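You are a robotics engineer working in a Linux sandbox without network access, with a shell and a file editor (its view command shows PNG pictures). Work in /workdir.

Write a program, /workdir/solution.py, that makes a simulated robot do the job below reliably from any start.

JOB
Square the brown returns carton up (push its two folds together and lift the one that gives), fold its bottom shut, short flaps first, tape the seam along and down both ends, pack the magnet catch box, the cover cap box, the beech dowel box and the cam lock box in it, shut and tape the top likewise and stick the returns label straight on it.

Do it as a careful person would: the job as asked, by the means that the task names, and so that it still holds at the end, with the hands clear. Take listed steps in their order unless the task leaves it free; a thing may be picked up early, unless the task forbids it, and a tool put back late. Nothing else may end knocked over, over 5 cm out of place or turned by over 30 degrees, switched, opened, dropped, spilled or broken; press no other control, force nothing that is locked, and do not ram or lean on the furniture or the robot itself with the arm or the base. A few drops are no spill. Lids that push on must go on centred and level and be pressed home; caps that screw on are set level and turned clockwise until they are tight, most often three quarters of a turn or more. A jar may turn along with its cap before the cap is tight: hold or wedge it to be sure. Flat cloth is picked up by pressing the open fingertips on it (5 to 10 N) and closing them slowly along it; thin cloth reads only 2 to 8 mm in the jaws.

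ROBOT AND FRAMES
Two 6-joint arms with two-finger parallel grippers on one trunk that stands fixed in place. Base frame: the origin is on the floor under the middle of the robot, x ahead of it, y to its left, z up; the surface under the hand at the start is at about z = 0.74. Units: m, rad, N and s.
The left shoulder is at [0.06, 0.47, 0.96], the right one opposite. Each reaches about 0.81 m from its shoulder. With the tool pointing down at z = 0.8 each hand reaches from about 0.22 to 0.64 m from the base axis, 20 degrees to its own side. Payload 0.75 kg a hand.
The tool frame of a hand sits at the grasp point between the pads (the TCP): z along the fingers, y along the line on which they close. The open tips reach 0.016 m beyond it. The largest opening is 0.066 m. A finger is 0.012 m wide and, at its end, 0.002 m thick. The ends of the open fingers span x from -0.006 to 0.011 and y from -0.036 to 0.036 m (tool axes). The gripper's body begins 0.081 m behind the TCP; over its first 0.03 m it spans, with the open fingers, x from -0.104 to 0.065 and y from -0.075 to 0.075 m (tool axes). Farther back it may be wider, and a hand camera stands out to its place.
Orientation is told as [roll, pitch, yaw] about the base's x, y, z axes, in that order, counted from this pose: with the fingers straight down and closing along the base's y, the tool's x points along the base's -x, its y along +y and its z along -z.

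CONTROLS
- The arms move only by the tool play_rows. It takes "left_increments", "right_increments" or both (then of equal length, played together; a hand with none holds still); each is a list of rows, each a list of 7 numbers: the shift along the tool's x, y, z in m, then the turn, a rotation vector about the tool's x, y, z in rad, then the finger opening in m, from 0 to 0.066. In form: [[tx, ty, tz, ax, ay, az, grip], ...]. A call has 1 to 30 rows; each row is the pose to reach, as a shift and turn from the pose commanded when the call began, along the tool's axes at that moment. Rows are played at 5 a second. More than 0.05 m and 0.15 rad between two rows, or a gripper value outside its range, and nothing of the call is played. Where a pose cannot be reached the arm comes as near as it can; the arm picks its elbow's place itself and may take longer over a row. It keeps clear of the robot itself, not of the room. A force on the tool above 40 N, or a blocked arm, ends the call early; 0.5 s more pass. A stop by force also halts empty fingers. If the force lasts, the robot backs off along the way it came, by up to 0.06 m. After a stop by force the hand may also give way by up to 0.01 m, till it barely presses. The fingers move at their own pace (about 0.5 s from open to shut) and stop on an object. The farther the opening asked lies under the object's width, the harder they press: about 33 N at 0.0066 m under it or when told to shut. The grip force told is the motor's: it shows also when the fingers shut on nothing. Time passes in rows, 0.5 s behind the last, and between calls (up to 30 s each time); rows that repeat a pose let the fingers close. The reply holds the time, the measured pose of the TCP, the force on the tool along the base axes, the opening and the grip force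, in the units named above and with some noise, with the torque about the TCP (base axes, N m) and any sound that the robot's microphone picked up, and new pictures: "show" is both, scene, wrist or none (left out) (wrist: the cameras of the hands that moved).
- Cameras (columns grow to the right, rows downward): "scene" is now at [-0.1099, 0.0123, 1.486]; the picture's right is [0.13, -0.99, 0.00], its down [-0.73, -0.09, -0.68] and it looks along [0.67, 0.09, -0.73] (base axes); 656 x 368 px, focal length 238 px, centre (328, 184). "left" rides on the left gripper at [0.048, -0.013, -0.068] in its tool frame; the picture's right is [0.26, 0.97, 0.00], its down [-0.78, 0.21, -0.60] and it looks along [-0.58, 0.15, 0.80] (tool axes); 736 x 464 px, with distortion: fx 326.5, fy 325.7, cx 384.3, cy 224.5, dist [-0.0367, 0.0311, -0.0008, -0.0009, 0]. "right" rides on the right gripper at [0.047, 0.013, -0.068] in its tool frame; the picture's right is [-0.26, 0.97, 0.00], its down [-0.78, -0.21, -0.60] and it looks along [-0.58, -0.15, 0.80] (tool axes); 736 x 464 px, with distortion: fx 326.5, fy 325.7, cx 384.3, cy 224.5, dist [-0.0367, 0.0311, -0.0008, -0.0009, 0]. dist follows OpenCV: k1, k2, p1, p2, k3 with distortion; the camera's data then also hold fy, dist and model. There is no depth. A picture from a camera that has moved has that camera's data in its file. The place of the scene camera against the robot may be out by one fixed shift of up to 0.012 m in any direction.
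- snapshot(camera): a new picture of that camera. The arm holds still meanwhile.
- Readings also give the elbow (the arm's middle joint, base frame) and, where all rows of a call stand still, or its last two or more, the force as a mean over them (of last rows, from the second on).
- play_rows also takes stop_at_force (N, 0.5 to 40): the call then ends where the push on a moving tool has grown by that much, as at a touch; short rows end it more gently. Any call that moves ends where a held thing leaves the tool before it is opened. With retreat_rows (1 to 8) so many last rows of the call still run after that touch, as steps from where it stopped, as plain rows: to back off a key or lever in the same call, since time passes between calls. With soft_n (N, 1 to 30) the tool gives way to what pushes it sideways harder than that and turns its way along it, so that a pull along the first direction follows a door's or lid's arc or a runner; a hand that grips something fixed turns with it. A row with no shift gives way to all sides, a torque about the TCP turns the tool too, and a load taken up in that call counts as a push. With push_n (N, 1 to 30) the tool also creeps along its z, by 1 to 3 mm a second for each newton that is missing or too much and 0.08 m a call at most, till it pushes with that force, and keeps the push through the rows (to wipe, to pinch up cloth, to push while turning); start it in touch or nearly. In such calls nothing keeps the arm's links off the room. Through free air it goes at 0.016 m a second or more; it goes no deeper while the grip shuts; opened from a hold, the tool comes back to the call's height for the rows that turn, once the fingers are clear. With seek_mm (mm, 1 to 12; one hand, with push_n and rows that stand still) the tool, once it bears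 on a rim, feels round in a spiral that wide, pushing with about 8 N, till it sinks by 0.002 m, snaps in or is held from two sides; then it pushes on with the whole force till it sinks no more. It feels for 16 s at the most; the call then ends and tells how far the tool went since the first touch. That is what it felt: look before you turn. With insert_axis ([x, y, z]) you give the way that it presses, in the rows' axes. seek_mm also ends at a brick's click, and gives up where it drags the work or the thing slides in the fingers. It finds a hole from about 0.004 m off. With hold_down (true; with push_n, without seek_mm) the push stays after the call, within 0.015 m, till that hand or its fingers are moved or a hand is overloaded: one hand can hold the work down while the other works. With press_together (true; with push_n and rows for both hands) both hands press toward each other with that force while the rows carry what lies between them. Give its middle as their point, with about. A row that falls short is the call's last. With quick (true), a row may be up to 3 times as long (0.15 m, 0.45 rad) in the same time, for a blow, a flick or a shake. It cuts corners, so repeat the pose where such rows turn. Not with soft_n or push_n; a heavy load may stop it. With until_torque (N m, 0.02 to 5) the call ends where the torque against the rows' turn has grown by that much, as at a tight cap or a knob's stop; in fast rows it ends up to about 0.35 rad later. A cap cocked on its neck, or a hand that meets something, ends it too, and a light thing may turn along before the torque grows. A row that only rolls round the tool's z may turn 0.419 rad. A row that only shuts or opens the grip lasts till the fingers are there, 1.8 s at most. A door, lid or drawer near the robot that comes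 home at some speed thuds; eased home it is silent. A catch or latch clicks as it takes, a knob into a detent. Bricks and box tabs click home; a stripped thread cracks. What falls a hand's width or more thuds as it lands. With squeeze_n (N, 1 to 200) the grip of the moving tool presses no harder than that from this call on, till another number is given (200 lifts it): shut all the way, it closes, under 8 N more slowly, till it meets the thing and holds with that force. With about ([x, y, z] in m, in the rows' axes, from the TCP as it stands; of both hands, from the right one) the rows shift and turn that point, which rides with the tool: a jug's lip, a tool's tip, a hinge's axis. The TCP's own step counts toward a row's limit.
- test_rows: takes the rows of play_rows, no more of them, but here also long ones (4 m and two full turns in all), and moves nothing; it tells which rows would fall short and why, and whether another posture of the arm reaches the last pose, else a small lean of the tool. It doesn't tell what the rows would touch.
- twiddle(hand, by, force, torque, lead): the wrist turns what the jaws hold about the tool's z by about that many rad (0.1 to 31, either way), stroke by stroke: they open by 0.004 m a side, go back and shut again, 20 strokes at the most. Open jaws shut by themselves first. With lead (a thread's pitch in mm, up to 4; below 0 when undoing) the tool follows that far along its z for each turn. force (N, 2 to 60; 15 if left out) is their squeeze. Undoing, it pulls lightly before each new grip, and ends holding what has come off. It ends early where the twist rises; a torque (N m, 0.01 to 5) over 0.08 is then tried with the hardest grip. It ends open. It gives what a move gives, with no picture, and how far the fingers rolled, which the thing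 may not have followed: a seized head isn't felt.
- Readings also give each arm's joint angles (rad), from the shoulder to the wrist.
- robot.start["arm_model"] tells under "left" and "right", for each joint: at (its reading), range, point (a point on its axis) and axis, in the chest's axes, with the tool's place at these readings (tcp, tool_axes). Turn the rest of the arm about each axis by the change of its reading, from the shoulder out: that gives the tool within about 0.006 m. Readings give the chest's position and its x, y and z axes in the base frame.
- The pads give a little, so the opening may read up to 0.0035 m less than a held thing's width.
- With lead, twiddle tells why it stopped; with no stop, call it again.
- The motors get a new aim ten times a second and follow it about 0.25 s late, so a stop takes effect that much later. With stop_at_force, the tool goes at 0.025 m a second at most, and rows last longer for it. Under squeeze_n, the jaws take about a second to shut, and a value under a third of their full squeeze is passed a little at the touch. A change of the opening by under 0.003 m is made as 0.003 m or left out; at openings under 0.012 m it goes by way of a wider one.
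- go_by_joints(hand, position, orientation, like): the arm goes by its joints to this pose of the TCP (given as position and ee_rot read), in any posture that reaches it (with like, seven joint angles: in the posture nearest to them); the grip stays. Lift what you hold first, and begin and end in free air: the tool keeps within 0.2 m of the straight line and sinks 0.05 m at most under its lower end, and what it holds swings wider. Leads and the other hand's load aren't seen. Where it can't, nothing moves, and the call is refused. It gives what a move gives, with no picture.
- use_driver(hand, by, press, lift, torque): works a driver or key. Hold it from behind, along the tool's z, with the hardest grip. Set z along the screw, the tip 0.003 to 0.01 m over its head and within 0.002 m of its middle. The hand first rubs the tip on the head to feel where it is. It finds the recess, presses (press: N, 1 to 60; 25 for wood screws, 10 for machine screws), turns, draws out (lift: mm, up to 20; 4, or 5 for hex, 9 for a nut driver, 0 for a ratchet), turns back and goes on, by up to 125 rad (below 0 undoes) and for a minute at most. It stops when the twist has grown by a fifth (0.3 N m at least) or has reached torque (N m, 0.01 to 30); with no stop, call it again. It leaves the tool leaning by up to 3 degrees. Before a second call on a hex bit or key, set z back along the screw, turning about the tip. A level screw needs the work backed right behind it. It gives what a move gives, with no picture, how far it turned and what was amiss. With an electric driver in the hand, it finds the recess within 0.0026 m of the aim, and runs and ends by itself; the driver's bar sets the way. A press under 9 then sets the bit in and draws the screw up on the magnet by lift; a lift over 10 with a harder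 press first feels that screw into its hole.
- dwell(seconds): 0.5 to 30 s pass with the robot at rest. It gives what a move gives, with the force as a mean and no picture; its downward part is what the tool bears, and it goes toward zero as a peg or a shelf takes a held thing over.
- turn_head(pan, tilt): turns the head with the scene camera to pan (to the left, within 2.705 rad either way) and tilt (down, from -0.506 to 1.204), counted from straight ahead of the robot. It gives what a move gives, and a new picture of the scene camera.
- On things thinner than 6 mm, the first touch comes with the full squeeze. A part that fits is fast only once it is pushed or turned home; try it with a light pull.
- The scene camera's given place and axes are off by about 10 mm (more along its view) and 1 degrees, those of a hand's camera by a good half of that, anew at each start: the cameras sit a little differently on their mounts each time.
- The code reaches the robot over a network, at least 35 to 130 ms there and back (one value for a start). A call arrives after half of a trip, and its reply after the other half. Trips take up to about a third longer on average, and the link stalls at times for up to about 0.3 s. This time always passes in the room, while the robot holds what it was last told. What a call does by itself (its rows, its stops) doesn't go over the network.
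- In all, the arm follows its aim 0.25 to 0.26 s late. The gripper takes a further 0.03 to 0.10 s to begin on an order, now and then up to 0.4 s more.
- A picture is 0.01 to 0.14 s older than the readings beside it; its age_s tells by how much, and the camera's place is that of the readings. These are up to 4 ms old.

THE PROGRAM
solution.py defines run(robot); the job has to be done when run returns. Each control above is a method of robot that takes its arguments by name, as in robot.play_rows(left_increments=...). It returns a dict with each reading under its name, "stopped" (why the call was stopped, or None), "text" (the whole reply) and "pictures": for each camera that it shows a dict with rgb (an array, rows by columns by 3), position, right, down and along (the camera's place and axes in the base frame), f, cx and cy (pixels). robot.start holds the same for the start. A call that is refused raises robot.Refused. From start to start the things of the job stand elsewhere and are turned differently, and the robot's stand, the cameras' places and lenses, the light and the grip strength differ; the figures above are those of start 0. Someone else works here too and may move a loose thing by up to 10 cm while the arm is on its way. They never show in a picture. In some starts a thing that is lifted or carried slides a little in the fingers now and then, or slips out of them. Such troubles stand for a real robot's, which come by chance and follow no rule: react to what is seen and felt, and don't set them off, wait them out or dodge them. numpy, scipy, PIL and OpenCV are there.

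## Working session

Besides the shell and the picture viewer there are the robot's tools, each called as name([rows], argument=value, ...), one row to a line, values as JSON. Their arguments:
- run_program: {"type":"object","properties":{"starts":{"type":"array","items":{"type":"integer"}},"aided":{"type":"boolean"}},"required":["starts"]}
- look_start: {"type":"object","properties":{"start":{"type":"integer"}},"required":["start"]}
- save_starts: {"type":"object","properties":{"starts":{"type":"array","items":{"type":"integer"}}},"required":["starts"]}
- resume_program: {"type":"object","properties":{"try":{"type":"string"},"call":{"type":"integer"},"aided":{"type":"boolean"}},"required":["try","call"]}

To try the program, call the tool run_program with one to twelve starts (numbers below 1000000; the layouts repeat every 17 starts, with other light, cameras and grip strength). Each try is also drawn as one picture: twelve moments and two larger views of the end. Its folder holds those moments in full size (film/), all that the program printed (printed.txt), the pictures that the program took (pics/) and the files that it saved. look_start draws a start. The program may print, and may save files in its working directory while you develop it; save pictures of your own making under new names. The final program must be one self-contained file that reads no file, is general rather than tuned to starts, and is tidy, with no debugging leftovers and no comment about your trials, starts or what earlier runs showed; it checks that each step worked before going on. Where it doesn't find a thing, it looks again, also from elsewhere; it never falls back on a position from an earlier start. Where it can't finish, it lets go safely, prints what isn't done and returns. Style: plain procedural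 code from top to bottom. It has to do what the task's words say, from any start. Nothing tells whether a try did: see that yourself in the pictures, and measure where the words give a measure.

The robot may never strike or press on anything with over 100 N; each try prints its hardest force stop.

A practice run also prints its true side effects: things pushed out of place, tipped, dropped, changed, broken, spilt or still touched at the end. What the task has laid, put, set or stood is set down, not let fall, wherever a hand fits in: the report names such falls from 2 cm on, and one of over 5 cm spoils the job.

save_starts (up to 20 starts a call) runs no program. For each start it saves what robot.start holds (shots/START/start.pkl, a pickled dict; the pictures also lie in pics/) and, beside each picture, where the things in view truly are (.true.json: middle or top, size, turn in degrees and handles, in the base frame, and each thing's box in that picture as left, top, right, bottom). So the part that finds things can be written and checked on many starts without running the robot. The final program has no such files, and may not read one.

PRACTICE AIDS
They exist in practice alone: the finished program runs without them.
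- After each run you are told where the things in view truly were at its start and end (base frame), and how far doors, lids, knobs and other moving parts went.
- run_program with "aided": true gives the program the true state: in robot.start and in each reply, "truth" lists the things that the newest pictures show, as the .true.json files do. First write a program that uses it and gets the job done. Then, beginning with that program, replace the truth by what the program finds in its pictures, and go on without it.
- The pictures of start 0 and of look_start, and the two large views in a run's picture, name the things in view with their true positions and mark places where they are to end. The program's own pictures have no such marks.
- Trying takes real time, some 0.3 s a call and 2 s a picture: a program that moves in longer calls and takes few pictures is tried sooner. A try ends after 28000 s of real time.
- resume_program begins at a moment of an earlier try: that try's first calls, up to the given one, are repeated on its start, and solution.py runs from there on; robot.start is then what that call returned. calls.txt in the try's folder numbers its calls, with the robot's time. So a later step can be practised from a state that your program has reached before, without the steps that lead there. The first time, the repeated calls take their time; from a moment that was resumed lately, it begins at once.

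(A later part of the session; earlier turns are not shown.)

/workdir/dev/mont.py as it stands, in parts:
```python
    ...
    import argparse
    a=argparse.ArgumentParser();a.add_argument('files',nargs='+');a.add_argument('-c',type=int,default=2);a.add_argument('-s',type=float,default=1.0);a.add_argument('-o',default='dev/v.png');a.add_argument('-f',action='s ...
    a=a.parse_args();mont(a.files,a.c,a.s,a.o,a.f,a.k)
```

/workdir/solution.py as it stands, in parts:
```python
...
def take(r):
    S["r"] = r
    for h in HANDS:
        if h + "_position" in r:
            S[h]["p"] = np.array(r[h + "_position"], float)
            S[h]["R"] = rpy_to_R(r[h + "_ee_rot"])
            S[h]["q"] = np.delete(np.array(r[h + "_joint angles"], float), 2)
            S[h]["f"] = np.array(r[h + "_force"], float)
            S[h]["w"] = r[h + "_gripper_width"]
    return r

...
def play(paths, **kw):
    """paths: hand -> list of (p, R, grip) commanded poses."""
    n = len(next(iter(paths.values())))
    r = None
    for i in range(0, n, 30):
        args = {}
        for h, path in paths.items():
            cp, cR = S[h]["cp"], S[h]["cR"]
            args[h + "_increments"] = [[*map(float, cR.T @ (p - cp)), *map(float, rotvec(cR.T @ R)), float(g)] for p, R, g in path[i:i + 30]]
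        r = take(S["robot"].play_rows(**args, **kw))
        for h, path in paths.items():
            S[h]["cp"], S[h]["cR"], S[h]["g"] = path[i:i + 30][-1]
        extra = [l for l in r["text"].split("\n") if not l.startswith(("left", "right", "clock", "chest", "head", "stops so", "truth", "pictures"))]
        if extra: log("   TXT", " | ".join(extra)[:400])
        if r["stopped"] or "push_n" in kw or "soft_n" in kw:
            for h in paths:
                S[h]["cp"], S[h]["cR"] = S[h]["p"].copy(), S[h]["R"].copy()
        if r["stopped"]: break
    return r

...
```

View /workdir/dev/v2.png

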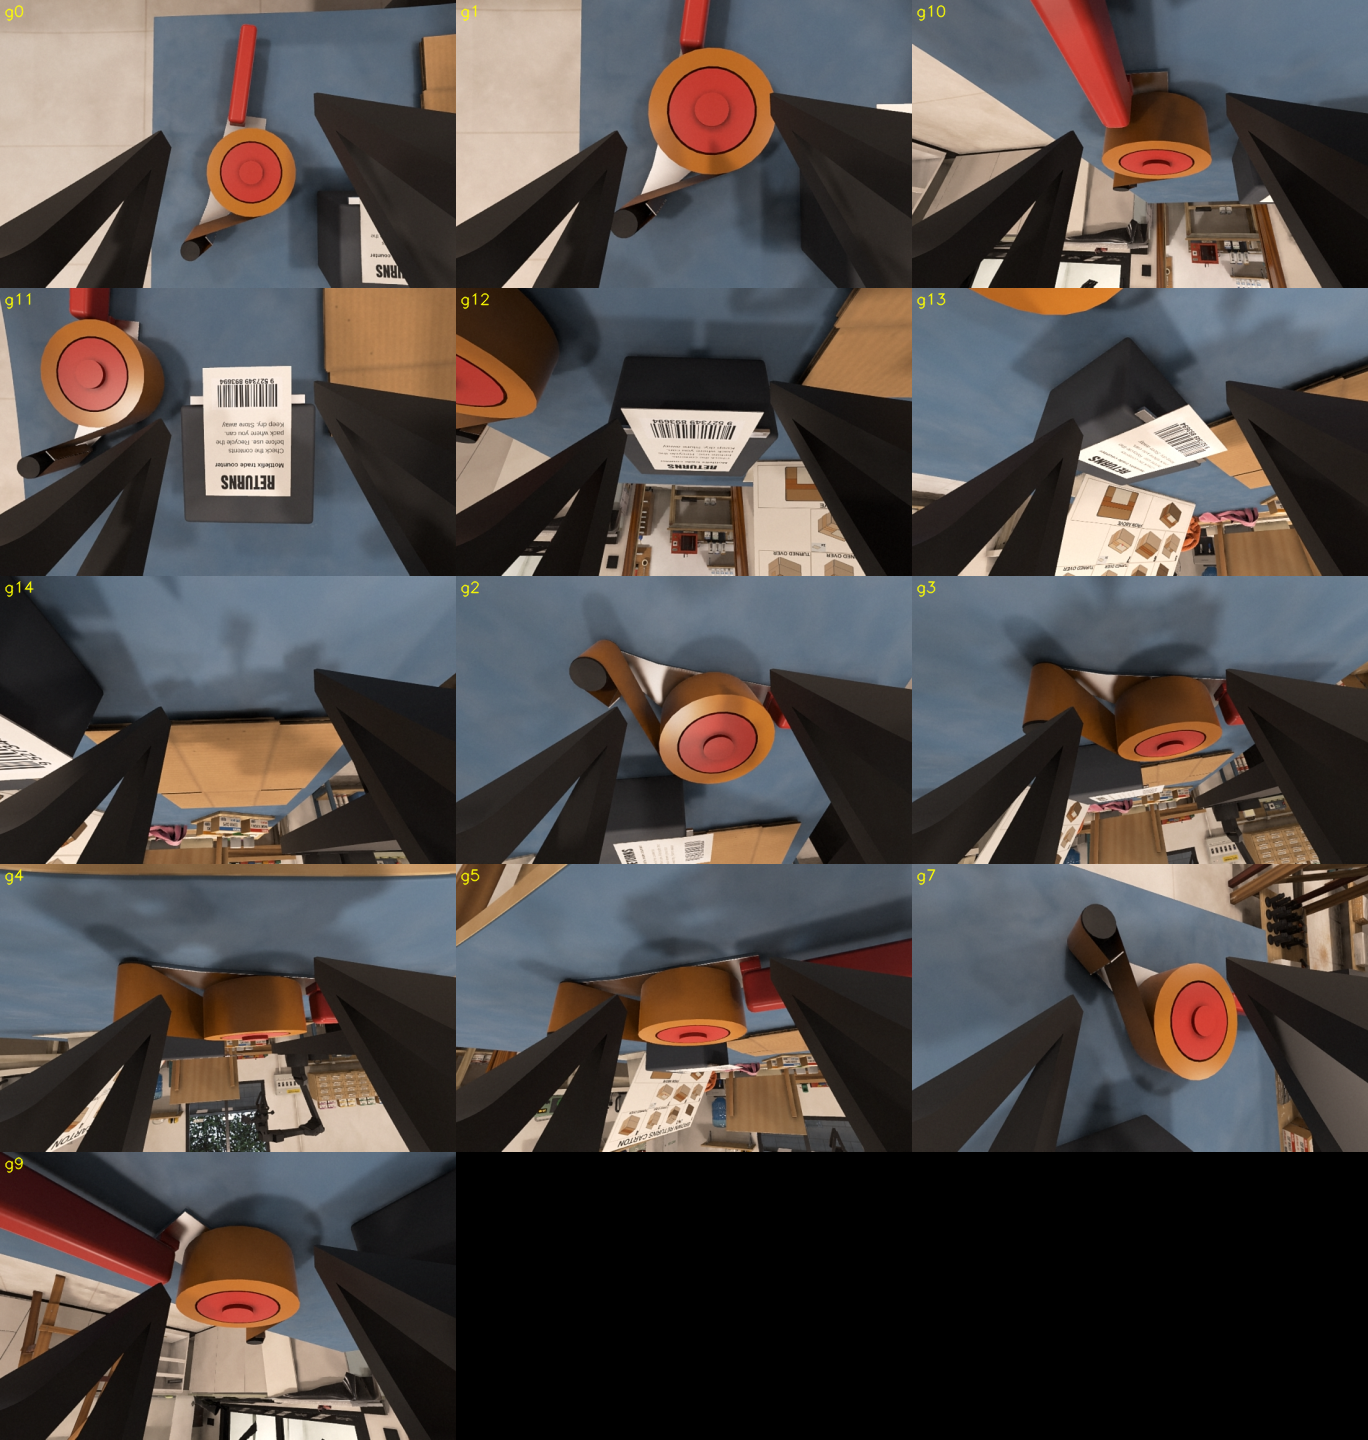

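```bash
mkdir -p /workdir/src; cd /workdir; cat > src/a_core.py <<'E'
"""Squares up, packs, tapes and labels the returns carton with two arms.

Poses are 4 x 4 matrices in the base frame; lengths are in metres and angles in degrees, joint angles in radians.
"""
import math
from types import SimpleNamespace

import cv2
import numpy as np
from scipy.ndimage import map_coordinates
from scipy.optimize import least_squares
from scipy.spatial.transform import Rotation

X, Y, Z = np.eye(3)
TABLE = 0.74


class Trouble(Exception):
    """A step could not be done."""


# ---------------------------------------------------------------- geometry

def vec(*values):
    return np.array(values, float)


def unit(v):
    return np.asarray(v, float) / np.linalg.norm(v)


def pose(position, axes=np.eye(3)):
    T = np.eye(4)
    T[:3, :3], T[:3, 3] = axes, position
    return T


def shift(x=0.0, y=0.0, z=0.0):
    return pose((x, y, z))


def spin(axis, degrees):
    return pose((0, 0, 0), cv2.Rodrigues(unit(axis) * math.radians(degrees))[0])


def nudge(twist):
    """The pose of a shift and a rotation vector, given as six numbers."""
    return pose(twist[:3], cv2.Rodrigues(np.array(twist[3:6], float))[0])


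def twist_of(T):
    return np.r_[T[:3, 3], Rotation.from_matrix(T[:3, :3]).as_rotvec()]


def inverse(T):
    return pose(-T[:3, :3].T @ T[:3, 3], T[:3, :3].T)


def put(T, points):
    return np.asarray(points, float) @ T[:3, :3].T + T[:3, 3]


def blend(A, B, part):
    return A @ nudge(twist_of(inverse(A) @ B) * part)


def on_table(x, y, yaw):
    return shift(x, y, TABLE) @ spin(Z, yaw)


def yaw_of(T):
    return math.degrees(math.atan2(T[1, 0], T[0, 0]))


def wrap(degrees, period=360.0):
    return (degrees + period / 2) % period - period / 2


# ---------------------------------------------------------------- the arms

UPPER_ARM = vec(0.0595, 0.0, 0.3)
FOREARM, HAND, TIP = 0.3, 0.2, 0.016
OPEN = 0.066
JOINT_LOW = vec(-3.054, -1.815, 0.035, -3.054, -1.832, -3.054)
JOINT_HIGH = vec(3.054, 1.221, 3.106, 3.054, 2.199, 3.054)
STIFFNESS = vec(120.0, 90.0, 230.0, 40.0, 40.0, 20.0)
DOWN = spin(Y, 180)


def new_arm(name, side):
    return SimpleNamespace(name=name, side=side, shoulder=vec(0.06, 0.47 * side, 0.96), error=np.zeros(15),
                           grip=OPEN, push=np.zeros(3), load=(0.0, np.zeros(3)), drag=np.zeros(6), trim=np.zeros(6))


LEFT, RIGHT = new_arm("left", 1), new_arm("right", -1)
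ARMS = (LEFT, RIGHT)
JOB = SimpleNamespace(robot=None)


def chain(arm, q):
    """A point on each joint's axis, the axes, and the tool's pose as the motors would read it at joint angles q."""
    R, p = np.eye(3), arm.shoulder
    points, axes = [], []
    for joint, link in enumerate((0 * Z, UPPER_ARM, FOREARM * Z, 0 * Z, 0 * Z, HAND * Z)):
        axis = Y if joint in (1, 2, 4) else -arm.side * Z
        points.append(p)
        axes.append(R @ axis)
        R = R @ cv2.Rodrigues(axis * q[joint])[0]
        p = p + R @ link
    return np.array(points), np.array(axes), pose(p, R)


def tool_at(arm, q, error=None):
    """Where the tool truly is at readings q. The error holds six joint offsets, a shoulder shift and a camera twist."""
    error = arm.error if error is None else error
    return pose(error[6:9]) @ chain(arm, q + error[:6])[2]


def postures(arm, T):
    """The readings, for both ways of bending the wrist, at which the tool truly has pose T."""
    wrist = T[:3, 3] - HAND * T[:3, 2] - arm.shoulder - arm.error[6:9]
    upper, crook = np.linalg.norm(UPPER_ARM), math.atan2(UPPER_ARM[0], UPPER_ARM[2])
    cosine = (wrist @ wrist - upper ** 2 - FOREARM ** 2) / (2 * upper * FOREARM)
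    if abs(cosine) > 1:
        return []
    waist, bend = math.atan2(wrist[1], wrist[0]), math.acos(cosine)
    lean = (math.atan2(math.hypot(wrist[0], wrist[1]), wrist[2])
            - math.atan2(FOREARM * math.sin(bend), upper + FOREARM * math.cos(bend)))
    M = (cv2.Rodrigues(Z * waist)[0] @ cv2.Rodrigues(Y * (lean + bend))[0]).T @ T[:3, :3]
    found = []
    for way in (1, -1):
        roll, twirl = math.atan2(way * M[1, 2], way * M[0, 2]), math.atan2(way * M[2, 1], -way * M[2, 0])
        pitch = way * math.acos(np.clip(M[2, 2], -1, 1))
        found.append(vec(-arm.side * waist, lean - crook, bend + crook, -arm.side * roll, pitch, -arm.side * twirl)
                     - arm.error[:6])
    return found


def leeway(q):
    """How far the joints are from their limits and the elbow from being stretched."""
    return min(np.min(q - JOINT_LOW), np.min(JOINT_HIGH - q), q[2] - 0.35)


def posture_near(arm, T, near):
    found = postures(arm, T)
    return min(found, key=lambda q: np.abs(q - near).sum()) if found else None


def best_posture(arm, poses):
    """The leeway and the first posture of the best way to pass through the poses without flipping the wrist."""
    best = (-math.inf, None)
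    for first in postures(arm, poses[0]):
        q, room = first, leeway(first)
        for T in poses[1:]:
            following = posture_near(arm, T, q)
            if following is None or np.abs(following - q).max() > 2.0:
                room = -math.inf
                break
            q, room = following, min(room, leeway(following))
        if min(room, 0.3) > min(best[0], 0.3):
            best = (room, first)
    return best


def lag(arm, q):
    """By how much the command has to lead readings q against gravity, joint friction and the wanted push."""
    points, axes, T = chain(arm, q)
    shoulder, elbow, wrist = points[0], points[2], points[3]
    masses = ((1, 0.8, 0.2 * shoulder + 0.8 * elbow), (2, 0.8, 0.4 * elbow + 0.6 * wrist),
              (4, 0.75, wrist + 0.07 * T[:3, 2]), (5, 0.1, put(T, (-0.08, 0, -0.125))))

    def torque(force, point):
        return np.sum(axes * np.cross(point - points, force), axis=1)

    weight = sum(torque(-9.8 * mass * Z, point)[1] for _, mass, point in masses)
    sag = vec(0, -0.0035 - 0.00275 * weight, -0.0055, 0, 0, 0)
    friction = vec(0.0035, 0.0075 + 0.00155 * abs(weight), 0.0095, 0.006, 0.006, 0.006)
    effort = torque(arm.push, T[:3, 3]) + torque(9.8 * arm.load[0] * Z, put(T, arm.load[1]))
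    return sag + 0.9 * friction * arm.drag + effort / STIFFNESS + arm.trim


def take(reply):
    """Notes the readings of a reply."""
    for arm in ARMS:
        arm.q = np.delete(np.array(reply[arm.name + "_joint angles"], float), 2)
        arm.pose = tool_at(arm, arm.q)
        arm.force = np.array(reply[arm.name + "_force"], float)
        arm.torque = np.array(reply[arm.name + "_torque"], float)  #D
        arm.width = reply[arm.name + "_gripper_width"]
    return reply


def rest_where_it_is(arm):
    arm.aim, arm.goal, arm.sent = arm.q, arm.pose, chain(arm, arm.q)[2]
    arm.trim, arm.drag, arm.push = np.zeros(6), np.zeros(6), np.zeros(3)


def commands_for(arm, poses, push):
    """The commanded poses that bring the tool through the poses, while its push changes evenly to the given one."""
    commands, first_push = [], arm.push
    for count, T in enumerate(poses, 1):
        q = posture_near(arm, T, arm.aim)
        if q is None or leeway(q) < 0 or np.abs(q - arm.aim).max() > 1.0:
            raise Trouble(f"the {arm.name} arm cannot reach {T[:3, 3].round(3)}")
        arm.drag = np.clip(arm.drag + (q - arm.aim) / 0.0015, -1, 1)
        arm.trim = arm.trim * np.exp(-np.abs(q - arm.aim).max() / 0.3)
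        arm.push = first_push + (push - first_push) * count / len(poses)
        arm.aim, arm.goal = q, T
        commands.append(chain(arm, q + lag(arm, q))[2])
    return commands


def send(arms, tracks, **options):
    """Plays one list of commanded poses for each arm, with rows put in where a step is too long."""
    rows, last = [], [arm.sent for arm in arms]
    for row in zip(*tracks):
        steps = [twist_of(inverse(A) @ B) for A, B in zip(last, row)]
        parts = max(int(max(np.linalg.norm(s[:3]) / 0.048, np.linalg.norm(s[3:]) / 0.145)) + 1 for s in steps)
        rows += [[blend(A, B, k / parts) for A, B in zip(last, row)] for k in range(1, parts + 1)]
        last = row
    for first in range(0, len(rows), 30):
        batch = rows[first:first + 30]
        increments = {arm.name + "_increments": [[*map(float, twist_of(inverse(arm.sent) @ row[k])), float(arm.grip)]
                                                 for row in batch] for k, arm in enumerate(arms)}
        reply = take(JOB.robot.play_rows(**increments, **options))
        for arm, T in zip(arms, batch[-1]):
            arm.sent = T
        trace(arms, reply)  #D
        if reply["stopped"]:
            for arm in arms:
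                rest_where_it_is(arm)
            return reply["stopped"]
    return None


def glide(*legs, speed=0.12, **options):
    """Moves the arms together. Each leg is (arm, poses) or (arm, poses, push), with equally many poses."""
    arms = [leg[0] for leg in legs]
    tracks, last = [[] for _ in legs], [arm.goal for arm in arms]
    for row in zip(*(leg[1] for leg in legs)):
        steps = [twist_of(inverse(A) @ B) for A, B in zip(last, row)]
        length = max(max(np.linalg.norm(s[:3]), 0.2 * np.linalg.norm(s[3:])) for s in steps)
        parts = max(1, math.ceil(length / (0.2 * speed) - 0.01))
        for track, A, B in zip(tracks, last, row):
            track += [blend(A, B, k / parts) for k in range(1, parts + 1)]
        last = row
    pushes = [leg[2] if len(leg) > 2 else leg[0].push for leg in legs]
    return send(arms, [commands_for(*each) for each in zip(arms, tracks, pushes)], **options)


def move(arm, *poses, speed=0.12, push=None, **options):
    return glide((arm, poses, arm.push if push is None else push), speed=speed, **options)


def set_grip(arm, opening, **options):
    arm.grip = opening
    return send([arm], [[arm.sent]], **options)


def miss(arm):
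    """From the tool's goal to where it is."""
    return arm.pose[:3, 3] - arm.goal[:3, 3]


def settle(*arms, within=0.001):
    """Trims the commands of arms in free air until their tools are at their goals."""
    for _ in range(3):
        off = [arm for arm in arms if np.linalg.norm(miss(arm)) > within or np.abs(arm.aim - arm.q).max() > 0.012]
        if not off:
            return
        for arm in off:
            wanting = arm.aim - arm.q
            arm.drag = np.where(np.abs(wanting) > 0.0012, np.sign(wanting), arm.drag)
            arm.trim = arm.trim + np.where(np.abs(wanting) > 0.0012, 0.6 * wanting, 0)
        glide(*((arm, [arm.goal]) for arm in off))


def swing(arm, T, posture=None):
    """Goes to a pose in free air by the joints, which may flip the wrist."""
    q = best_posture(arm, [T])[1] if posture is None else posture
    if q is None or leeway(q) < 0:
        raise Trouble(f"the {arm.name} arm cannot reach {T[:3, 3].round(3)}")
    arm.drag, arm.trim, arm.push = np.clip((q - arm.q) / 0.01, -1, 1), np.zeros(6), np.zeros(3)
    command = chain(arm, q + lag(arm, q))[2]
    angles = Rotation.from_matrix(command[:3, :3] @ DOWN[:3, :3].T).as_euler("xyz")
    reply = take(JOB.robot.go_by_joints(hand=arm.name, position=command[:3, 3].tolist(), orientation=angles.tolist(),
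                                        like=np.insert(q, 2, 0.0).tolist()))
    arm.aim, arm.goal, arm.sent = q, T, command
    trace([arm], reply)  #D
    if reply["stopped"]:
        rest_where_it_is(arm)
        raise Trouble(f"the {arm.name} arm was stopped on its way")


def fingers(tips, heading, lean, roll=0.0):
    """The pose with the fingertips at a place, leaning from straight down toward a heading.

    With no roll the fingers are side by side and the small camera is under them.
    """
    return pose(tips) @ spin(Z, heading) @ spin(Y, -lean) @ DOWN @ spin(Z, roll) @ shift(z=-TIP)


def parked(arm):
    return fingers((0.27, 0.42 * arm.side, 1.06), -20 * arm.side, 20)


def park(*arms):
    for arm in arms:
        swing(arm, parked(arm))

E
cat > src/b_see.py <<'E'

# ---------------------------------------------------------------- pictures

def camera_pose(picture):
    left, _, right = np.linalg.svd(np.column_stack([picture["right"], picture["down"], picture["along"]]))
    return pose(picture["position"], left @ right)


def view_of(picture, camera):
    lens = np.array([[picture["f"], 0, picture["cx"]], [0, picture.get("fy", picture["f"]), picture["cy"]], [0, 0, 1.0]])
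    return SimpleNamespace(rgb=np.asarray(picture["rgb"], np.float32), camera=camera, lens=lens,
                           distortion=np.array(picture.get("dist", np.zeros(5)), float))


def eye_in_tool(arm, error=None):
    return arm.mount @ nudge((arm.error if error is None else error)[9:])


def look(arm=None):
    """A new picture of the arm's hand camera, or of the scene camera."""
    name = arm.name if arm else "scene"
    picture = JOB.robot.snapshot(camera=name)["pictures"][name]
    if arm is None:
        view = view_of(picture, camera_pose(picture) @ JOB.head_error)
    else:
        read = postures_as_read(arm, camera_pose(picture) @ inverse(arm.mount))
        view = view_of(picture, tool_at(arm, read) @ eye_in_tool(arm))
        view.q = read
    keep(view, name)  #D
    return view


def postures_as_read(arm, T):
    """The readings at which the motors tell pose T."""
    return posture_near(arm, pose(arm.error[6:9]) @ T, arm.q - arm.error[:6]) + arm.error[:6]


def project(view, points, camera=None):
    seen = put(inverse(view.camera if camera is None else camera), points)
    x, y = (seen[..., k] / np.maximum(seen[..., 2], 0.01) for k in (0, 1))
    k1, k2, p1, p2 = view.distortion[:4]
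    r = np.minimum(x * x + y * y, 4.0)
    bulge = 1 + k1 * r + k2 * r * r
    flat = np.stack([x * bulge + 2 * p1 * x * y + p2 * (r + 2 * x * x), y * bulge + p1 * (r + 2 * y * y) + 2 * p2 * x * y], -1)
    return flat * np.diag(view.lens)[:2] + view.lens[:2, 2]


def sample(image, pixels):
    """The image's values at the pixels, not a number outside it."""
    return map_coordinates(image, [pixels[..., 1], pixels[..., 0]], order=1, cval=np.nan)


def from_above(view, image, centre, half, height, step):
    """The image as seen from above on a level plane: rows run along x and columns along y. Also gives the places."""
    along = [centre[k] + np.arange(-half[k], half[k] + step / 2, step) for k in (0, 1)]
    places = np.stack([*np.meshgrid(*along, indexing="ij"), np.full((len(along[0]), len(along[1])), height)], -1)
    return sample(image, project(view, places)).astype(np.float32), places


def aiming(arm, eye, target, heading):
    """The tool's pose at which its camera looks from the eye at the target, with the picture's top toward a heading."""
    along = unit(np.subtract(target, eye))
    right = unit(np.cross(along, spin(Z, heading)[:3, 0]))
    return pose(eye, np.column_stack([right, np.cross(along, right), along])) @ inverse(eye_in_tool(arm))


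def warmth(view):
    """Red less blue: high on card, negative on the blue table, near zero on the grey robot."""
    smooth = cv2.GaussianBlur(view.rgb, (0, 0), 0.7)
    return smooth[..., 0] - smooth[..., 2]


def hue(view):
    """The same as a ratio, which shade does not change: about 1 on card and 0 on the table."""
    smooth = cv2.GaussianBlur(view.rgb, (0, 0), 0.7)
    ratio = np.log((smooth[..., 0] + 12) / (smooth[..., 2] + 12))
    blue = ratio[(ratio < -0.12) & (smooth[..., 2] > 50)]
    return (ratio - (np.median(blue) if blue.size > 500 else -0.35)) / 0.95


def outline(segments, spacing):
    """Points along the segments, and a point a little farther on for each."""
    points, ahead = [], []
    for start, end in np.asarray(segments, float):
        run = np.linspace(start, end, max(2, int(np.linalg.norm(end - start) / spacing)))
        points.append(run)
        ahead.append(run + 0.001 * unit(end - start))
    return np.concatenate(points), np.concatenate(ahead)


def normals_at(pixels, pixels_ahead):
    """Outward normals of an outline that runs anticlockwise as the camera sees it."""
    tangent = pixels_ahead - pixels
    tangent /= np.linalg.norm(tangent, axis=1, keepdims=True) + 1e-9
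    return np.column_stack([-tangent[:, 1], tangent[:, 0]])


# ---------------------------------------------------------------- the flat carton, and calibration on it

# The flat carton's frame lies under the middle of its lower long wall, with x along the folds and y to the left.
FLAT_MIDDLE = vec(0.0, -0.075, 0.012)
FLAT_EDGES = [((-0.1265, -0.050, 0.014), (-0.1265, -0.250, 0.014)), ((0.1265, -0.250, 0.014), (0.1265, -0.050, 0.014)),
              ((-0.1253, 0.100, 0.0077), (-0.1253, -0.040, 0.0126)), ((0.1253, -0.040, 0.0126), (0.1253, 0.100, 0.0077)),
              ((0.120, 0.1025, 0.0076), (0.055, 0.1025, 0.0076)), ((-0.055, 0.1025, 0.0076), (-0.120, 0.1025, 0.0076)),
              ((-0.120, -0.2524, 0.013), (-0.055, -0.2524, 0.013)), ((0.055, -0.2524, 0.013), (0.120, -0.2524, 0.013))]


def spot_flat_carton(view):
    """The flat carton's pose to a few millimetres, or None."""
    step = 0.004
    tone, places = from_above(view, hue(view), (0.44, -0.08), (0.34, 0.46), TABLE + 0.01, step)
    vote = np.nan_to_num((tone > 0.7) * 1.0 - (tone < 0.25)).astype(np.float32)
    grid = np.stack(np.meshgrid(*[np.arange(-60, 61) * step] * 2, indexing="ij"), -1)
    best = (0.0, None)
    for yaw in range(-60, 61, 2):
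        beyond = np.max(np.abs(grid @ spin(Z, yaw)[:2, :2]) - (0.126, 0.178), axis=-1)
        inner, rim = (beyond < 0) & (beyond > -0.03), (beyond > 0) & (beyond < 0.012)
        kernel = 0.3 * (beyond < 0) / np.sum(beyond < 0) + 0.3 * inner / inner.sum() - 0.4 * rim / rim.sum()
        score = cv2.filter2D(vote, -1, kernel.astype(np.float32), borderType=cv2.BORDER_CONSTANT)
        if score.max() > best[0]:
            x, y, _ = places[np.unravel_index(score.argmax(), score.shape)]
            best = (score.max(), on_table(x, y, yaw) @ shift(y=-FLAT_MIDDLE[1]))
    log("flat score", round(float(best[0]), 2))  #D
    return best[1] if best[0] > 0.6 else None


def card_edges(view, pixels, normals, reach, gap):
    """For each pixel the nearest way along its normal to where lit card ends and, within the gap, the table begins."""
    ways = np.arange(-reach - 3, reach + gap, 0.5)
    rays = pixels[:, None] + normals[:, None] * ways[:, None]
    warm, tone = sample(view.warmth, rays), sample(view.hue, rays)
    inside, count = 6, len(ways) - 6 - int(2 * gap)
    level = 0.45 * warm[:, :count]
    here, beyond = warm[:, inside:inside + count], warm[:, inside + 1:inside + 1 + count]
    table = np.lib.stride_tricks.sliding_window_view(tone < 0.25, int(2 * gap), axis=1).any(-1)[:, inside:inside + count]
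    crossing = (here > level) & (beyond <= level) & (tone[:, :count] > 0.7) & (level > 12) & table
    with np.errstate(divide="ignore", invalid="ignore"):
        found = np.where(crossing, ways[inside:inside + count] + 0.5 * (here - level) / (here - beyond), np.inf)
    return found[np.arange(len(found)), np.abs(found).argmin(axis=1)]


def sight_flat_carton(view, flat, reach):
    """Fits the flat carton's outline. Gives the camera's pose in the carton's frame and its weights, or None."""
    view.warmth, view.hue = warmth(view), hue(view)
    points, ahead = outline(FLAT_EDGES, 0.005)
    camera = inverse(flat) @ view.camera
    gap = max(4.0, 0.012 * view.lens[0, 0] / np.linalg.norm(camera[:3, 3] - FLAT_MIDDLE))
    for search in (reach, reach, reach / 2, reach / 4, 5, 3, 3):
        pixels = project(view, points, camera)
        normals = normals_at(pixels, project(view, ahead, camera))
        ways = card_edges(view, pixels, normals, search, gap)
        good = np.isfinite(ways)
        if good.sum() < 50:
            return None

        def misfit(twist):
            moved = project(view, points[good], camera @ nudge(twist)) - pixels[good]
            return np.r_[np.sum(moved * normals[good], axis=1) - ways[good], twist / np.repeat((0.03, 0.15), 3)]

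        fit = least_squares(misfit, np.zeros(6), loss="cauchy", f_scale=search / 7, x_scale=0.01, max_nfev=15)
        camera = camera @ nudge(fit.x)
    log("   sight", good.sum(), np.median(np.abs(fit.fun[:-6])).round(2))  #D
    if np.median(np.abs(fit.fun[:-6])) > 0.5:
        return None
    spread = np.linalg.inv(fit.jac.T @ fit.jac) * 0.6 ** 2 + np.diag(np.repeat((0.0004, 0.0008), 3) ** 2)
    return camera, np.linalg.cholesky(np.linalg.inv(spread)).T


# Ahead, to the arm's own side, above the table, and the heading of the picture's top.
CALIBRATION_EYES = [(-0.10, 0.16, 0.30, 150), (0.04, 0.22, 0.27, 90), (0.10, 0.10, 0.30, 30), (-0.02, 0.04, 0.36, -20),
                    (-0.14, 0.00, 0.27, -100), (-0.08, 0.14, 0.36, -150), (-0.16, 0.02, 0.28, 170),
                    (0.00, 0.10, 0.28, 110), (-0.06, 0.26, 0.26, -60), (-0.12, 0.20, 0.33, 40)]
ERROR_SIZES = np.r_[np.radians([0.6, 0.3, 0.3, 1.5, 2.0, 1.5]), [0.003] * 3, [0.006] * 3, np.radians([0.5] * 3)]


def fit_errors(sights, head_sight, head, flat):
    """Sets both arms' errors and the scene camera's from the sights. Gives the carton's pose and each sight's misfit."""
    def unpack(x):
        return {"left": x[:15], "right": x[15:30]}, nudge(x[30:36]), flat @ shift(x[36], x[37]) @ nudge((0, 0, 0, 0, 0, x[38]))

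    def misfits(x):
        errors, head_error, carton = unpack(x)
        cameras = [tool_at(arm, q, errors[arm.name]) @ eye_in_tool(arm, errors[arm.name]) for arm, q, _ in sights]
        seen = [sight for _, _, sight in sights] + [head_sight]
        return np.array([weights @ twist_of(inverse(carton @ found) @ camera)
                         for camera, (found, weights) in zip(cameras + [head @ head_error], seen)])

    sizes = np.r_[ERROR_SIZES, ERROR_SIZES, [0.01] * 3, [0.015] * 3, 0.1, 0.1, 0.5]
    fit = least_squares(lambda x: np.r_[misfits(x).ravel(), x / sizes], np.zeros(39), x_scale=sizes, loss="soft_l1",
                        f_scale=2.0, max_nfev=12)
    errors, JOB.head_error, carton = unpack(fit.x)
    for arm in ARMS:
        arm.error = errors[arm.name]
        arm.pose, arm.goal = tool_at(arm, arm.q), tool_at(arm, arm.aim)
    return carton, np.linalg.norm(misfits(fit.x), axis=1)[:-1]


def find_flat_carton():
    """Looks with the scene camera. Gives the view, the carton's pose and the sight of it."""
    for _ in range(3):
        view = look()
        flat = spot_flat_carton(view)
        sight = None if flat is None else sight_flat_carton(view, flat, 8)
        if sight:
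            return view, flat, sight
        JOB.robot.dwell(seconds=1.0)
    raise Trouble("the flat carton is not to be seen")


def calibrate():
    """Finds the arms' and cameras' errors from views of the flat carton, and with them the carton's pose."""
    for _ in range(3):
        JOB.head_error = np.eye(4)
        before, flat, head_sight = find_flat_carton()
        middle, sights = put(flat, FLAT_MIDDLE), []
        for arm in ARMS:
            for ahead, aside, up, heading in CALIBRATION_EYES:
                eye = middle + vec(ahead, aside * arm.side, up)
                for _ in range(4):
                    room, posture = best_posture(arm, [aiming(arm, eye, middle, heading * arm.side)])
                    if room > 0.15:
                        swing(arm, tool_at(arm, posture), posture)
                        view = look(arm)
                        sight = sight_flat_carton(view, flat, 44)
                        sights += [(arm, view.q, sight)] if sight else []
                        break
                    eye[:2] += 0.05 * unit(arm.shoulder[:2] - eye[:2])
            park(arm)
        after = sight_flat_carton(look(), flat, 8)
        if not after or np.linalg.norm(put(inverse(after[0]), FLAT_MIDDLE) - put(inverse(head_sight[0]), FLAT_MIDDLE)) > 0.006:
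            continue
        carton, misfit = fit_errors(sights, head_sight, before.camera, flat)
        log("misfit", misfit.round(1))  #D
        sights = [sight for sight, size in zip(sights, misfit) if size < 8]
        if all(sum(sight[0] is arm for sight in sights) >= 5 for arm in ARMS):
            JOB.flat = fit_errors(sights, head_sight, before.camera, flat)[0] if len(sights) < len(misfit) else carton
            return
    raise Trouble("the cameras could not be calibrated on the flat carton")


def begin(robot):
    JOB.robot, JOB.head_error = robot, np.eye(4)
    take(robot.start)
    for arm in ARMS:
        rest_where_it_is(arm)
        arm.mount = inverse(arm.sent) @ camera_pose(robot.start["pictures"][arm.name])
    take(robot.turn_head(pan=0.0, tilt=0.95))
    park(LEFT, RIGHT)

E
cat > src/dev_tools.py <<'E'

# ---------------------------------------------------------------- development only
import pickle, time, base64, zlib, traceback
DEV = SimpleNamespace(calls=0, truth=[], n=0, log=None, tag="", clock=0.0, quiet=False, rows=[], names=[])
def log(*a):
    if DEV.log is None: DEV.log = open("log.txt", "w")
    print(*a, file=DEV.log, flush=True)
class Counted:
    def __init__(s, robot): s._r = robot
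    def __getattr__(s, name):
        a = getattr(s._r, name)
        if name in ("start", "Refused"): return a
        def call(**kw):
            DEV.calls += 1
            r = a(**kw)
            if isinstance(r, dict):
                if r.get("truth") and name == "snapshot": DEV.truth = r["truth"]
                DEV.clock = r.get("clock", DEV.clock)
            return r
        return call
def fmt(v, k=1, d=1): return "[" + " ".join("%.*f" % (d, x * k) for x in v) + "]"
def trace(arms, reply):
    extra = [l for l in reply["text"].split("\n") if l and not l.startswith(("left", "right", "clock", "chest", "head", "stops so", "truth", "pictures"))]
    for arm in arms:
        e = twist_of(pose(-arm.goal[:3, 3]) @ arm.pose @ inverse(pose((0, 0, 0), arm.goal[:3, :3])))
        log("    %d %s p%s e%s r%s f%s w%.1f q%s" % (DEV.calls, arm.name[0], fmt(put(arm.pose, TIP * Z), 1, 3), fmt(e[:3], 1000), fmt(np.degrees(e[3:])), fmt(arm.force, 1, 0), arm.width * 1000, fmt(arm.q, 1, 2)))
        c = postures_as_read(arm, arm.sent) if postures(arm, pose(arm.error[6:9]) @ arm.sent) else arm.q
        DEV.rows.append((DEV.calls, arm.name, arm.q, arm.aim, c, arm.force, arm.torque, arm.drag.copy(), arm.push.copy(), arm.load))
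    if extra or reply["stopped"]: log("    !!", reply["stopped"], "|".join(extra)[:300])
def angles(tr):
    out = []
    for t in tr or []:
        if not t["name"].startswith("brown"): continue
        n = t["name"].replace("brown returns carton", "").strip()
        if "now" in t: out.append("".join(w[0] for w in n.split()) + "=%g" % t["now"])
        elif n == "": out.append("C%s yaw%g tilt%g" % (t.get("centre"), t.get("yaw", 0), t.get("tilt", 0)))
    return " ".join(sorted(out))
def keep(view, name):
    DEV.n += 1
    file = "v%03d%s_%s" % (DEV.n, name[0], DEV.tag)
    with open(file + ".pkl", "wb") as f:
        v = dict(vars(view)); v["rgb"] = view.rgb.astype(np.uint8)
        pickle.dump({"view": v, "pic": v, "truth": DEV.truth, "arms": [dict(vars(a)) for a in ARMS], "job": {k: x for k, x in vars(JOB).items() if k != "robot"}}, f)
    log(" ", file, "t=%.0f" % DEV.clock, angles(DEV.truth) if name == "scene" else "")
def peek(tag, arm=None):
    old, DEV.tag = DEV.tag, tag
    v = look(arm); DEV.tag = old
    return v
def true(name):
    for t in DEV.truth:
        if t["name"] in (name, ("brown returns carton " + name).strip()): return t
def true_carton():
    """Frame of the front wall from the truth: x to the top flaps, y to the left wall, z into the carton."""
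    c = true("")
    if c is None: return None
    fb, ft = true("front bottom flap"), true("front top flap")
    f = fb or ft
    if f is None: return None
    y = unit(f["axis"]) * (1 if f is fb else -1)
    x = (np.array(c["centre"]) - f["pivot"]) * (1 if f is fb else -1)
    w = true("left wall") or true("back wall")
    if w: x = -np.array(w["axis"])
    x = unit(x - y * (x @ y))
    return pose(c["centre"], np.column_stack([x, y, np.cross(x, y)]))
def checkpoint(name):
    DEV.tag = name
    log("==", name, "call", DEV.calls, "t=%.0f" % DEV.clock, "real %.0f" % (time.time() - DEV.t0))
    with open("ck_%s.pkl" % name, "wb") as f:
        pickle.dump({"name": name, "calls": DEV.calls, "arms": [dict(vars(a)) for a in ARMS], "job": {k: v for k, v in vars(JOB).items() if k != "robot"}}, f)
def dev_run(robot, steps):
    DEV.t0 = time.time()
    robot = Counted(robot)
    names = [s.__name__ for s in steps]
    if RESUME:
        ck = pickle.loads(zlib.decompress(base64.b64decode(RESUME)))
        for a, d in zip(ARMS, ck["arms"]): vars(a).update(d)
        vars(JOB).update(ck["job"]); JOB.robot = robot; DEV.calls = ck["calls"]
        steps = steps[names.index(FIRST or ck["name"]):]
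    else:
        begin(robot)
    try:
        for s in steps:
            checkpoint(s.__name__)
            s()
            if s.__name__ == LAST: break
        checkpoint("end")
    except Exception:
        log(traceback.format_exc()); print(traceback.format_exc()[-600:])
    with open("rows.pkl", "wb") as f: pickle.dump(DEV.rows, f)
E
cat > dev/build.py <<'E'
"""build.py exp.py [-r ck.pkl] [-f first] [-l last]: dev build;  build.py --final: the clean program"""
import argparse,glob,pickle,base64,zlib,re
a=argparse.ArgumentParser();a.add_argument('exp',nargs='?');a.add_argument('-r');a.add_argument('-f');a.add_argument('-l');a.add_argument('--final',action='store_true');a.add_argument('-o',default='/workdir/solution.py')
a=a.parse_args()
parts=[f for f in sorted(glob.glob('/workdir/src/?_*.py'))]
s=''.join(open(f).read() for f in parts)
if a.final:
    s=''.join(l for l in s.splitlines(True) if not l.rstrip().endswith('#D'))
    s=re.sub(r'\n{4,}','\n\n\n',s).rstrip()+'\n'
else:
    ck=''
    if a.r:
        b=open(a.r,'rb').read();ck=base64.b64encode(zlib.compress(b)).decode();print('resume',a.r.split('/')[-2],'call',pickle.loads(b)['calls'])
    s+=open('/workdir/src/dev_tools.py').read()+'RESUME, FIRST, LAST = %r, %r, %r\n'%(ck,a.f,a.l)
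    s+=open(a.exp).read() if a.exp else 'def run(robot): dev_run(robot, [s for s, _ in STEPS])\n'
compile(s,'solution.py','exec');open(a.o,'w').write(s)
E
cat > dev/lib.py <<'E'
"""exec this to get the program's functions offline"""
import glob,pickle,sys
exec(''.join(open(f).read() for f in sorted(glob.glob('/workdir/src/?_*.py')))+open('/workdir/src/dev_tools.py').read())
DEV.log=sys.stdout
def load(f,state=True):
    d=pickle.load(open(f,'rb'))
    if state:
        for a,x in zip(ARMS,d['arms']): vars(a).update(x)
        vars(JOB).update(d['job']);DEV.truth=d.get('truth',[])
    if 'view' in d:
        v=SimpleNamespace(**d['view']);v.rgb=v.rgb.astype('float32');return v
E
cat > dev/x1.py <<'E'
def report():
    for a in ARMS: log(a.name, fmt(np.degrees(a.error[:6]),1,2), fmt(a.error[6:12],1000), fmt(np.degrees(a.error[12:]),1,2))
    log("head", fmt(twist_of(JOB.head_error)[:3],1000), fmt(np.degrees(twist_of(JOB.head_error)[3:]),1,2))
    look(); t = true_carton()
    log("flat", JOB.flat[:2,3].round(4), round(yaw_of(JOB.flat),2), "true", t[:2,3], round(yaw_of(t),2))
def run(robot): dev_run(robot, [calibrate, report])
E
python3 - <<'E'
exec(open('/workdir/dev/lib.py').read())
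import time
for s in range(17):
    st=pickle.load(open(f'/workdir/shots/{s}/start.pkl','rb'));take(st)
    for arm in ARMS:
        rest_where_it_is(arm); arm.mount = inverse(arm.sent) @ camera_pose(st["pictures"][arm.name])
    if s<4: print(fmt(twist_of(LEFT.mount),1000),fmt(twist_of(RIGHT.mount),1000),fmt(LEFT.pose[:3,3]-st['left_position'],1000))
t=time.time()
for i in range(100): commands_for(LEFT,[LEFT.pose],np.zeros(3))
print((time.time()-t)/100)
for mid in ((0.39,-0.115),(0.47,-0.2),(0.41,0.03)):
  middle=vec(*mid,0.752)
  for arm in ARMS:
    print(mid,arm.name,parked(arm) is None or best_posture(arm,[parked(arm)])[1].round(2))
    for ahead, aside, up, heading in CALIBRATION_EYES:
        eye = middle + vec(ahead, aside * arm.side, up)
        for k in range(4):
            room, q = best_posture(arm, [aiming(arm, eye, middle, heading * arm.side)])
            if room > 0.15: 
                if mid[0]==0.39: print(k,q.round(2),tool_at(arm,q)[:3,3].round(2),chain(arm,q)[0][3].round(2))
                else: print(k,end=' ')
                break
            eye[:2] += 0.05 * unit(arm.shoulder[:2] - eye[:2])
        else: print('none',end=' ')
E
```

```text
[48.4 -13.2 -68.7 -545.2 -417.5 1265.3] [46.6 11.9 -68.4 -449.5 -582.1 1759.2] [0.3 0.1 -0.1]
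[47.9 -13.3 -69.0 -543.0 -419.8 1263.4] [47.5 11.5 -69.1 -448.9 -581.7 1760.0] [-0.3 0.4 -0.7]
[47.8 -12.4 -68.3 -542.5 -420.2 1263.7] [48.1 11.7 -68.3 -447.7 -585.9 1759.3] [0.0 0.2 -0.1]
[46.9 -12.6 -69.0 -543.9 -422.3 1262.9] [47.7 13.9 -68.8 -447.3 -584.5 1758.3] [-0.3 0.1 -0.5]
0.0003362703323364258
(0.39, -0.115) left [ 0.17 -0.73  2.17  0.06  1.36 -0.18]
0 [0.95 0.65 0.91 0.32 1.61 0.15] [0.31 0.01 0.98] [0.37 0.04 1.17]
0 [ 0.81  0.88  0.53  0.14  1.8  -0.99] [0.42 0.05 0.96] [0.45 0.06 1.15]
1 [ 0.98  0.81  0.63 -0.24  1.41 -1.86] [ 0.44 -0.01  0.98] [0.37 0.01 1.16]
0 [ 1.2   0.68  0.83 -0.53  1.12 -2.41] [ 0.38 -0.08  1.03] [ 0.26 -0.03  1.18]
0 [ 1.22  0.57  1.29 -0.12  0.58  2.29] [ 0.29 -0.12  0.95] [0.23 0.   1.1 ]
0 [0.82 0.49 1.14 0.74 1.35 0.83] [ 0.33 -0.01  1.03] [0.4  0.11 1.18]
1 [1.17 0.8  0.67 0.12 1.6  0.74] [ 0.26 -0.06  0.96] [ 0.28 -0.04  1.16]
2 [ 0.99  0.72  0.81  0.02  1.66 -0.49] [0.35 0.02 0.96] [0.36 0.02 1.16]
0 [0.82 0.22 2.35 2.78 0.86 0.23] [0.34 0.08 0.95] [0.25 0.26 0.99]
0 [ 1.35  0.28  1.56 -0.84  1.19 -0.89] [0.3  0.04 1.01] [0.15 0.05 1.15]
(0.39, -0.115) right [ 0.17 -0.73  2.17  0.06  1.36 -0.18]
0 [ 0.58  0.07  1.8   0.29  1.43 -0.29] [ 0.31 -0.24  0.98] [ 0.37 -0.27  1.17]
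0 [ 0.43  0.27  1.57  0.1   1.42 -1.41] [ 0.42 -0.28  0.96] [ 0.45 -0.29  1.15]
0 [ 0.67  0.34  1.41 -0.17  1.2  -2.15] [ 0.46 -0.19  0.97] [ 0.42 -0.19  1.17]
0 [ 0.94 -0.06  1.92 -0.53  0.68 -2.47] [ 0.38 -0.15  1.03] [ 0.26 -0.2   1.18]
0 [ 0.94 -0.05  2.2   0.39  0.3   1.61] [ 0.29 -0.11  0.95] [ 0.23 -0.23  1.1 ]
0 [0.37 0.04 1.78 0.74 1.5  0.37] [ 0.33 -0.22  1.03] [ 0.4  -0.34  1.18]
0 [0.99 0.25 1.59 0.07 1.4  0.54] [ 0.27 -0.13  0.96] [ 0.29 -0.12  1.16]
0 [ 0.73  0.53  1.2  -0.05  1.74 -0.77] [ 0.39 -0.19  0.95] [ 0.43 -0.14  1.14]
0 [-0.11  0.03  2.67  1.83  1.26  0.47] [ 0.35 -0.32  0.95] [ 0.26 -0.49  0.99]
0 [ 1.11 -0.43  2.36 -0.87  0.96 -0.98] [ 0.3  -0.27  1.01] [ 0.15 -0.28  1.15]
(0.47, -0.2) left [ 0.17 -0.73  2.17  0.06  1.36 -0.18]
2 2 3 2 1 1 3 none 0 0 (0.47, -0.2) right [ 0.17 -0.73  2.17  0.06  1.36 -0.18]
0 0 0 1 0 0 0 0 0 0 (0.41, 0.03) left [ 0.17 -0.73  2.17  0.06  1.36 -0.18]
0 0 0 0 0 0 0 1 0 0 (0.41, 0.03) right [ 0.17 -0.73  2.17  0.06  1.36 -0.18]
0 0 1 0 0 0 0 1 0 0 
```

```bash
cd /workdir; python3 dev/build.py dev/x1.py
```

```text
(no output)
```

run_program(starts=[3,8], aided=true)

```text
start 3: the program ran to its end; ended at 60 s after 48 calls; force stops 0; side effects: none; picture: runs/010_start3/film.png
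truly, at the start (base frame, m): brown returns carton middle [0.41, 0.005, 0.742], turned -90.0 degrees; magnet catch box middle [0.447, 0.315, 0.767], turned 159.0 degrees; brown returns carton inside top [0.365, 0.005, 0.818], turned -90.0 degrees; cover cap box middle [0.35, 0.353, 0.767], turned 159.0 degrees; beech dowel box middle [0.412, 0.225, 0.767], turned 159.0 degrees; cam lock box middle [0.315, 0.263, 0.767], turned 159.0 degrees; returns label middle [0.514, -0.335, 0.815], turned -90.0 degrees; returns board middle [0.381, 0.289, 0.744], turned 159.0 degrees; brown returns carton back bottom flap middle [0.321, -0.145, 0.751], turned to 0.0 degrees (shut 90.0, open 0.0); brown returns carton front bottom flap middle [0.321, 0.005, 0.742], turned to 0.0 degrees (shut 90.0, open 0.0); brown returns carton back wall middle [0.41, -0.145, 0.751], turned to 178.0 degrees (shut 90.0, open 0.0); brown returns carton left bottom flap middle [0.325, 0.035, 0.748], turned to 0.0 degrees (shut 90.0, open 0.0); brown returns carton left wall middle [0.41, 0.035, 0.748], turned to 2.0 degrees (shut 90.0, open 0.0); brown returns carton back top flap middle [0.499, -0.145, 0.751], turned to 0.0 degrees (shut 90.0, open 0.0); brown returns carton front top flap middle [0.499, 0.005, 0.742], turned to 0.0 degrees (shut 90.0, open 0.0); brown returns carton left top flap middle [0.495, 0.035, 0.748], turned to 0.0 degrees (shut 90.0, open 0.0)
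truly, at the end (base frame, m): brown returns carton middle [0.41, 0.005, 0.742], turned -90.0 degrees; magnet catch box middle [0.447, 0.315, 0.767], turned 159.0 degrees; brown returns carton inside top [0.365, 0.005, 0.818], turned -90.0 degrees; cover cap box middle [0.35, 0.353, 0.767], turned 159.0 degrees; beech dowel box middle [0.412, 0.225, 0.767], turned 159.0 degrees; cam lock box middle [0.315, 0.263, 0.767], turned 159.0 degrees; returns label middle [0.514, -0.335, 0.815], turned -90.0 degrees; red tape gun middle [0.439, -0.47, 0.769], turned 0.0 degrees; returns board middle [0.381, 0.289, 0.744], turned 159.0 degrees; label feeder middle [0.54, -0.335, 0.777], turned -90.0 degrees; brown returns carton right bottom flap middle [0.325, -0.175, 0.744], turned to -0.0 degrees (shut 90.0, open 0.0); brown returns carton back bottom flap middle [0.321, -0.145, 0.751], turned to 0.0 degrees (shut 90.0, open 0.0); brown returns carton right wall middle [0.41, -0.175, 0.744], turned to 2.0 degrees (shut 90.0, open 0.0)
truly, parts that move: brown returns carton back bottom flap turns from 90 (shut) to 0 (open) degrees: 0 at the start, 0 to 0 on the way, 0 at the end; brown returns carton front bottom flap turns from 90 (shut) to 0 (open) degrees: 0 at the start, 0 to 0 on the way, 0 at the end; brown returns carton back wall turns from 90 (shut) to 0 (open) degrees: 178 at the start, 178 to 178 on the way, 178 at the end; brown returns carton left bottom flap turns from 90 (shut) to 0 (open) degrees: 0 at the start, 0 to 0 on the way, 0 at the end; brown returns carton left wall turns from 90 (shut) to 0 (open) degrees: 2 at the start, 2 to 2 on the way, 2 at the end; brown returns carton back top flap turns from 90 (shut) to 0 (open) degrees: 0 at the start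, 0 to 0 on the way, 0 at the end; brown returns carton front top flap turns from 90 (shut) to 0 (open) degrees: 0 at the start, 0 to 0 on the way, 0 at the end; brown returns carton left top flap turns from 90 (shut) to 0 (open) degrees: 0 at the start, 0 to 0 on the way, 0 at the end
Traceback (most recent call last):
  File "solution.py", line 643, in dev_run
    s()
    ~^^
  File "solution.py", line 654, in report
    log("flat", JOB.flat[:2,3].round(4), round(yaw_of(JOB.flat),2), "true", t[:2,3], round(yaw_of(t),2))
                                                                            ~^^^^^^
TypeError: 'NoneType' object is not subscriptable

start 8: the program ran to its end; ended at 54 s after 46 calls; force stops 0; side effects: none; picture: runs/010_start8/film.png
truly, at the start (base frame, m): brown returns carton middle [0.401, -0.129, 0.742], turned -96.0 degrees; magnet catch box middle [0.298, 0.171, 0.767], turned -44.0 degrees; brown returns carton inside top [0.357, -0.125, 0.818], turned -96.0 degrees; cover cap box middle [0.373, 0.1, 0.767], turned -44.0 degrees; beech dowel box middle [0.365, 0.241, 0.767], turned -44.0 degrees; cam lock box middle [0.44, 0.169, 0.767], turned -44.0 degrees; returns label middle [0.527, -0.41, 0.815], turned -103.0 degrees; brown returns carton back wall middle [0.386, -0.278, 0.751], turned to 178.0 degrees (shut 90.0, open 0.0); brown returns carton back bottom flap middle [0.298, -0.27, 0.751], turned to 0.0 degrees (shut 90.0, open 0.0); brown returns carton back top flap middle [0.475, -0.287, 0.751], turned to 0.0 degrees (shut 90.0, open 0.0); brown returns carton left wall middle [0.404, -0.099, 0.748], turned to 2.0 degrees (shut 90.0, open 0.0); brown returns carton front bottom flap middle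 [0.313, -0.12, 0.742], turned to 0.0 degrees (shut 90.0, open 0.0); brown returns carton front top flap middle [0.489, -0.138, 0.742], turned to 0.0 degrees (shut 90.0, open 0.0); brown returns carton left bottom flap middle [0.319, -0.091, 0.748], turned to 0.0 degrees (shut 90.0, open 0.0); returns board middle [0.369, 0.17, 0.744], turned -44.0 degrees; brown returns carton left top flap middle [0.488, -0.107, 0.748], turned to 0.0 degrees (shut 90.0, open 0.0)
truly, at the end (base frame, m): brown returns carton middle [0.401, -0.129, 0.742], turned -96.0 degrees; magnet catch box middle [0.298, 0.171, 0.767], turned -44.0 degrees; brown returns carton inside top [0.357, -0.125, 0.818], turned -96.0 degrees; cover cap box middle [0.373, 0.1, 0.767], turned -44.0 degrees; beech dowel box middle [0.365, 0.241, 0.767], turned -44.0 degrees; cam lock box middle [0.44, 0.169, 0.767], turned -44.0 degrees; returns label middle [0.527, -0.41, 0.815], turned -103.0 degrees; brown returns carton back bottom flap middle [0.298, -0.27, 0.751], turned to 0.0 degrees (shut 90.0, open 0.0); brown returns carton right wall middle [0.383, -0.308, 0.744], turned to 2.0 degrees (shut 90.0, open 0.0); brown returns carton back wall middle [0.386, -0.278, 0.751], turned to 178.0 degrees (shut 90.0, open 0.0); red tape gun middle [0.415, -0.599, 0.769], turned 5.0 degrees; brown returns carton right top flap middle [0.468, -0.317, 0.744], turned to -0.0 degrees (shut 90.0, open 0.0); brown returns carton back top flap middle [0.475, -0.287, 0.751], turned to 0.0 degrees (shut 90.0, open 0.0); label feeder middle [0.552, -0.416, 0.777], turned -103.0 degrees; returns board middle [0.369, 0.17, 0.744], turned -44.0 degrees
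truly, parts that move: brown returns carton back wall turns from 90 (shut) to 0 (open) degrees: 178 at the start, 178 to 178 on the way, 178 at the end; brown returns carton back bottom flap turns from 90 (shut) to 0 (open) degrees: 0 at the start, 0 to 0 on the way, 0 at the end; brown returns carton back top flap turns from 90 (shut) to 0 (open) degrees: 0 at the start, 0 to 0 on the way, 0 at the end; brown returns carton left wall turns from 90 (shut) to 0 (open) degrees: 2 at the start, 2 to 2 on the way, 2 at the end; brown returns carton front bottom flap turns from 90 (shut) to 0 (open) degrees: 0 at the start, 0 to 0 on the way, 0 at the end; brown returns carton front top flap turns from 90 (shut) to 0 (open) degrees: 0 at the start, 0 to 0 on the way, 0 at the end; brown returns carton left bottom flap turns from 90 (shut) to 0 (open) degrees: 0 at the start, 0 to 0 on the way, 0 at the end; brown returns carton left top flap turns from 90 (shut) to 0 (open) degrees: 0 at the start, 0 to 0 on the way, 0 at the end
Traceback (most recent call last):
  File "solution.py", line 643, in dev_run
    s()
    ~^^
  File "solution.py", line 654, in report
    log("flat", JOB.flat[:2,3].round(4), round(yaw_of(JOB.flat),2), "true", t[:2,3], round(yaw_of(t),2))
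                                                                            ~^^^^^^
TypeError: 'NoneType' object is not subscriptable
```

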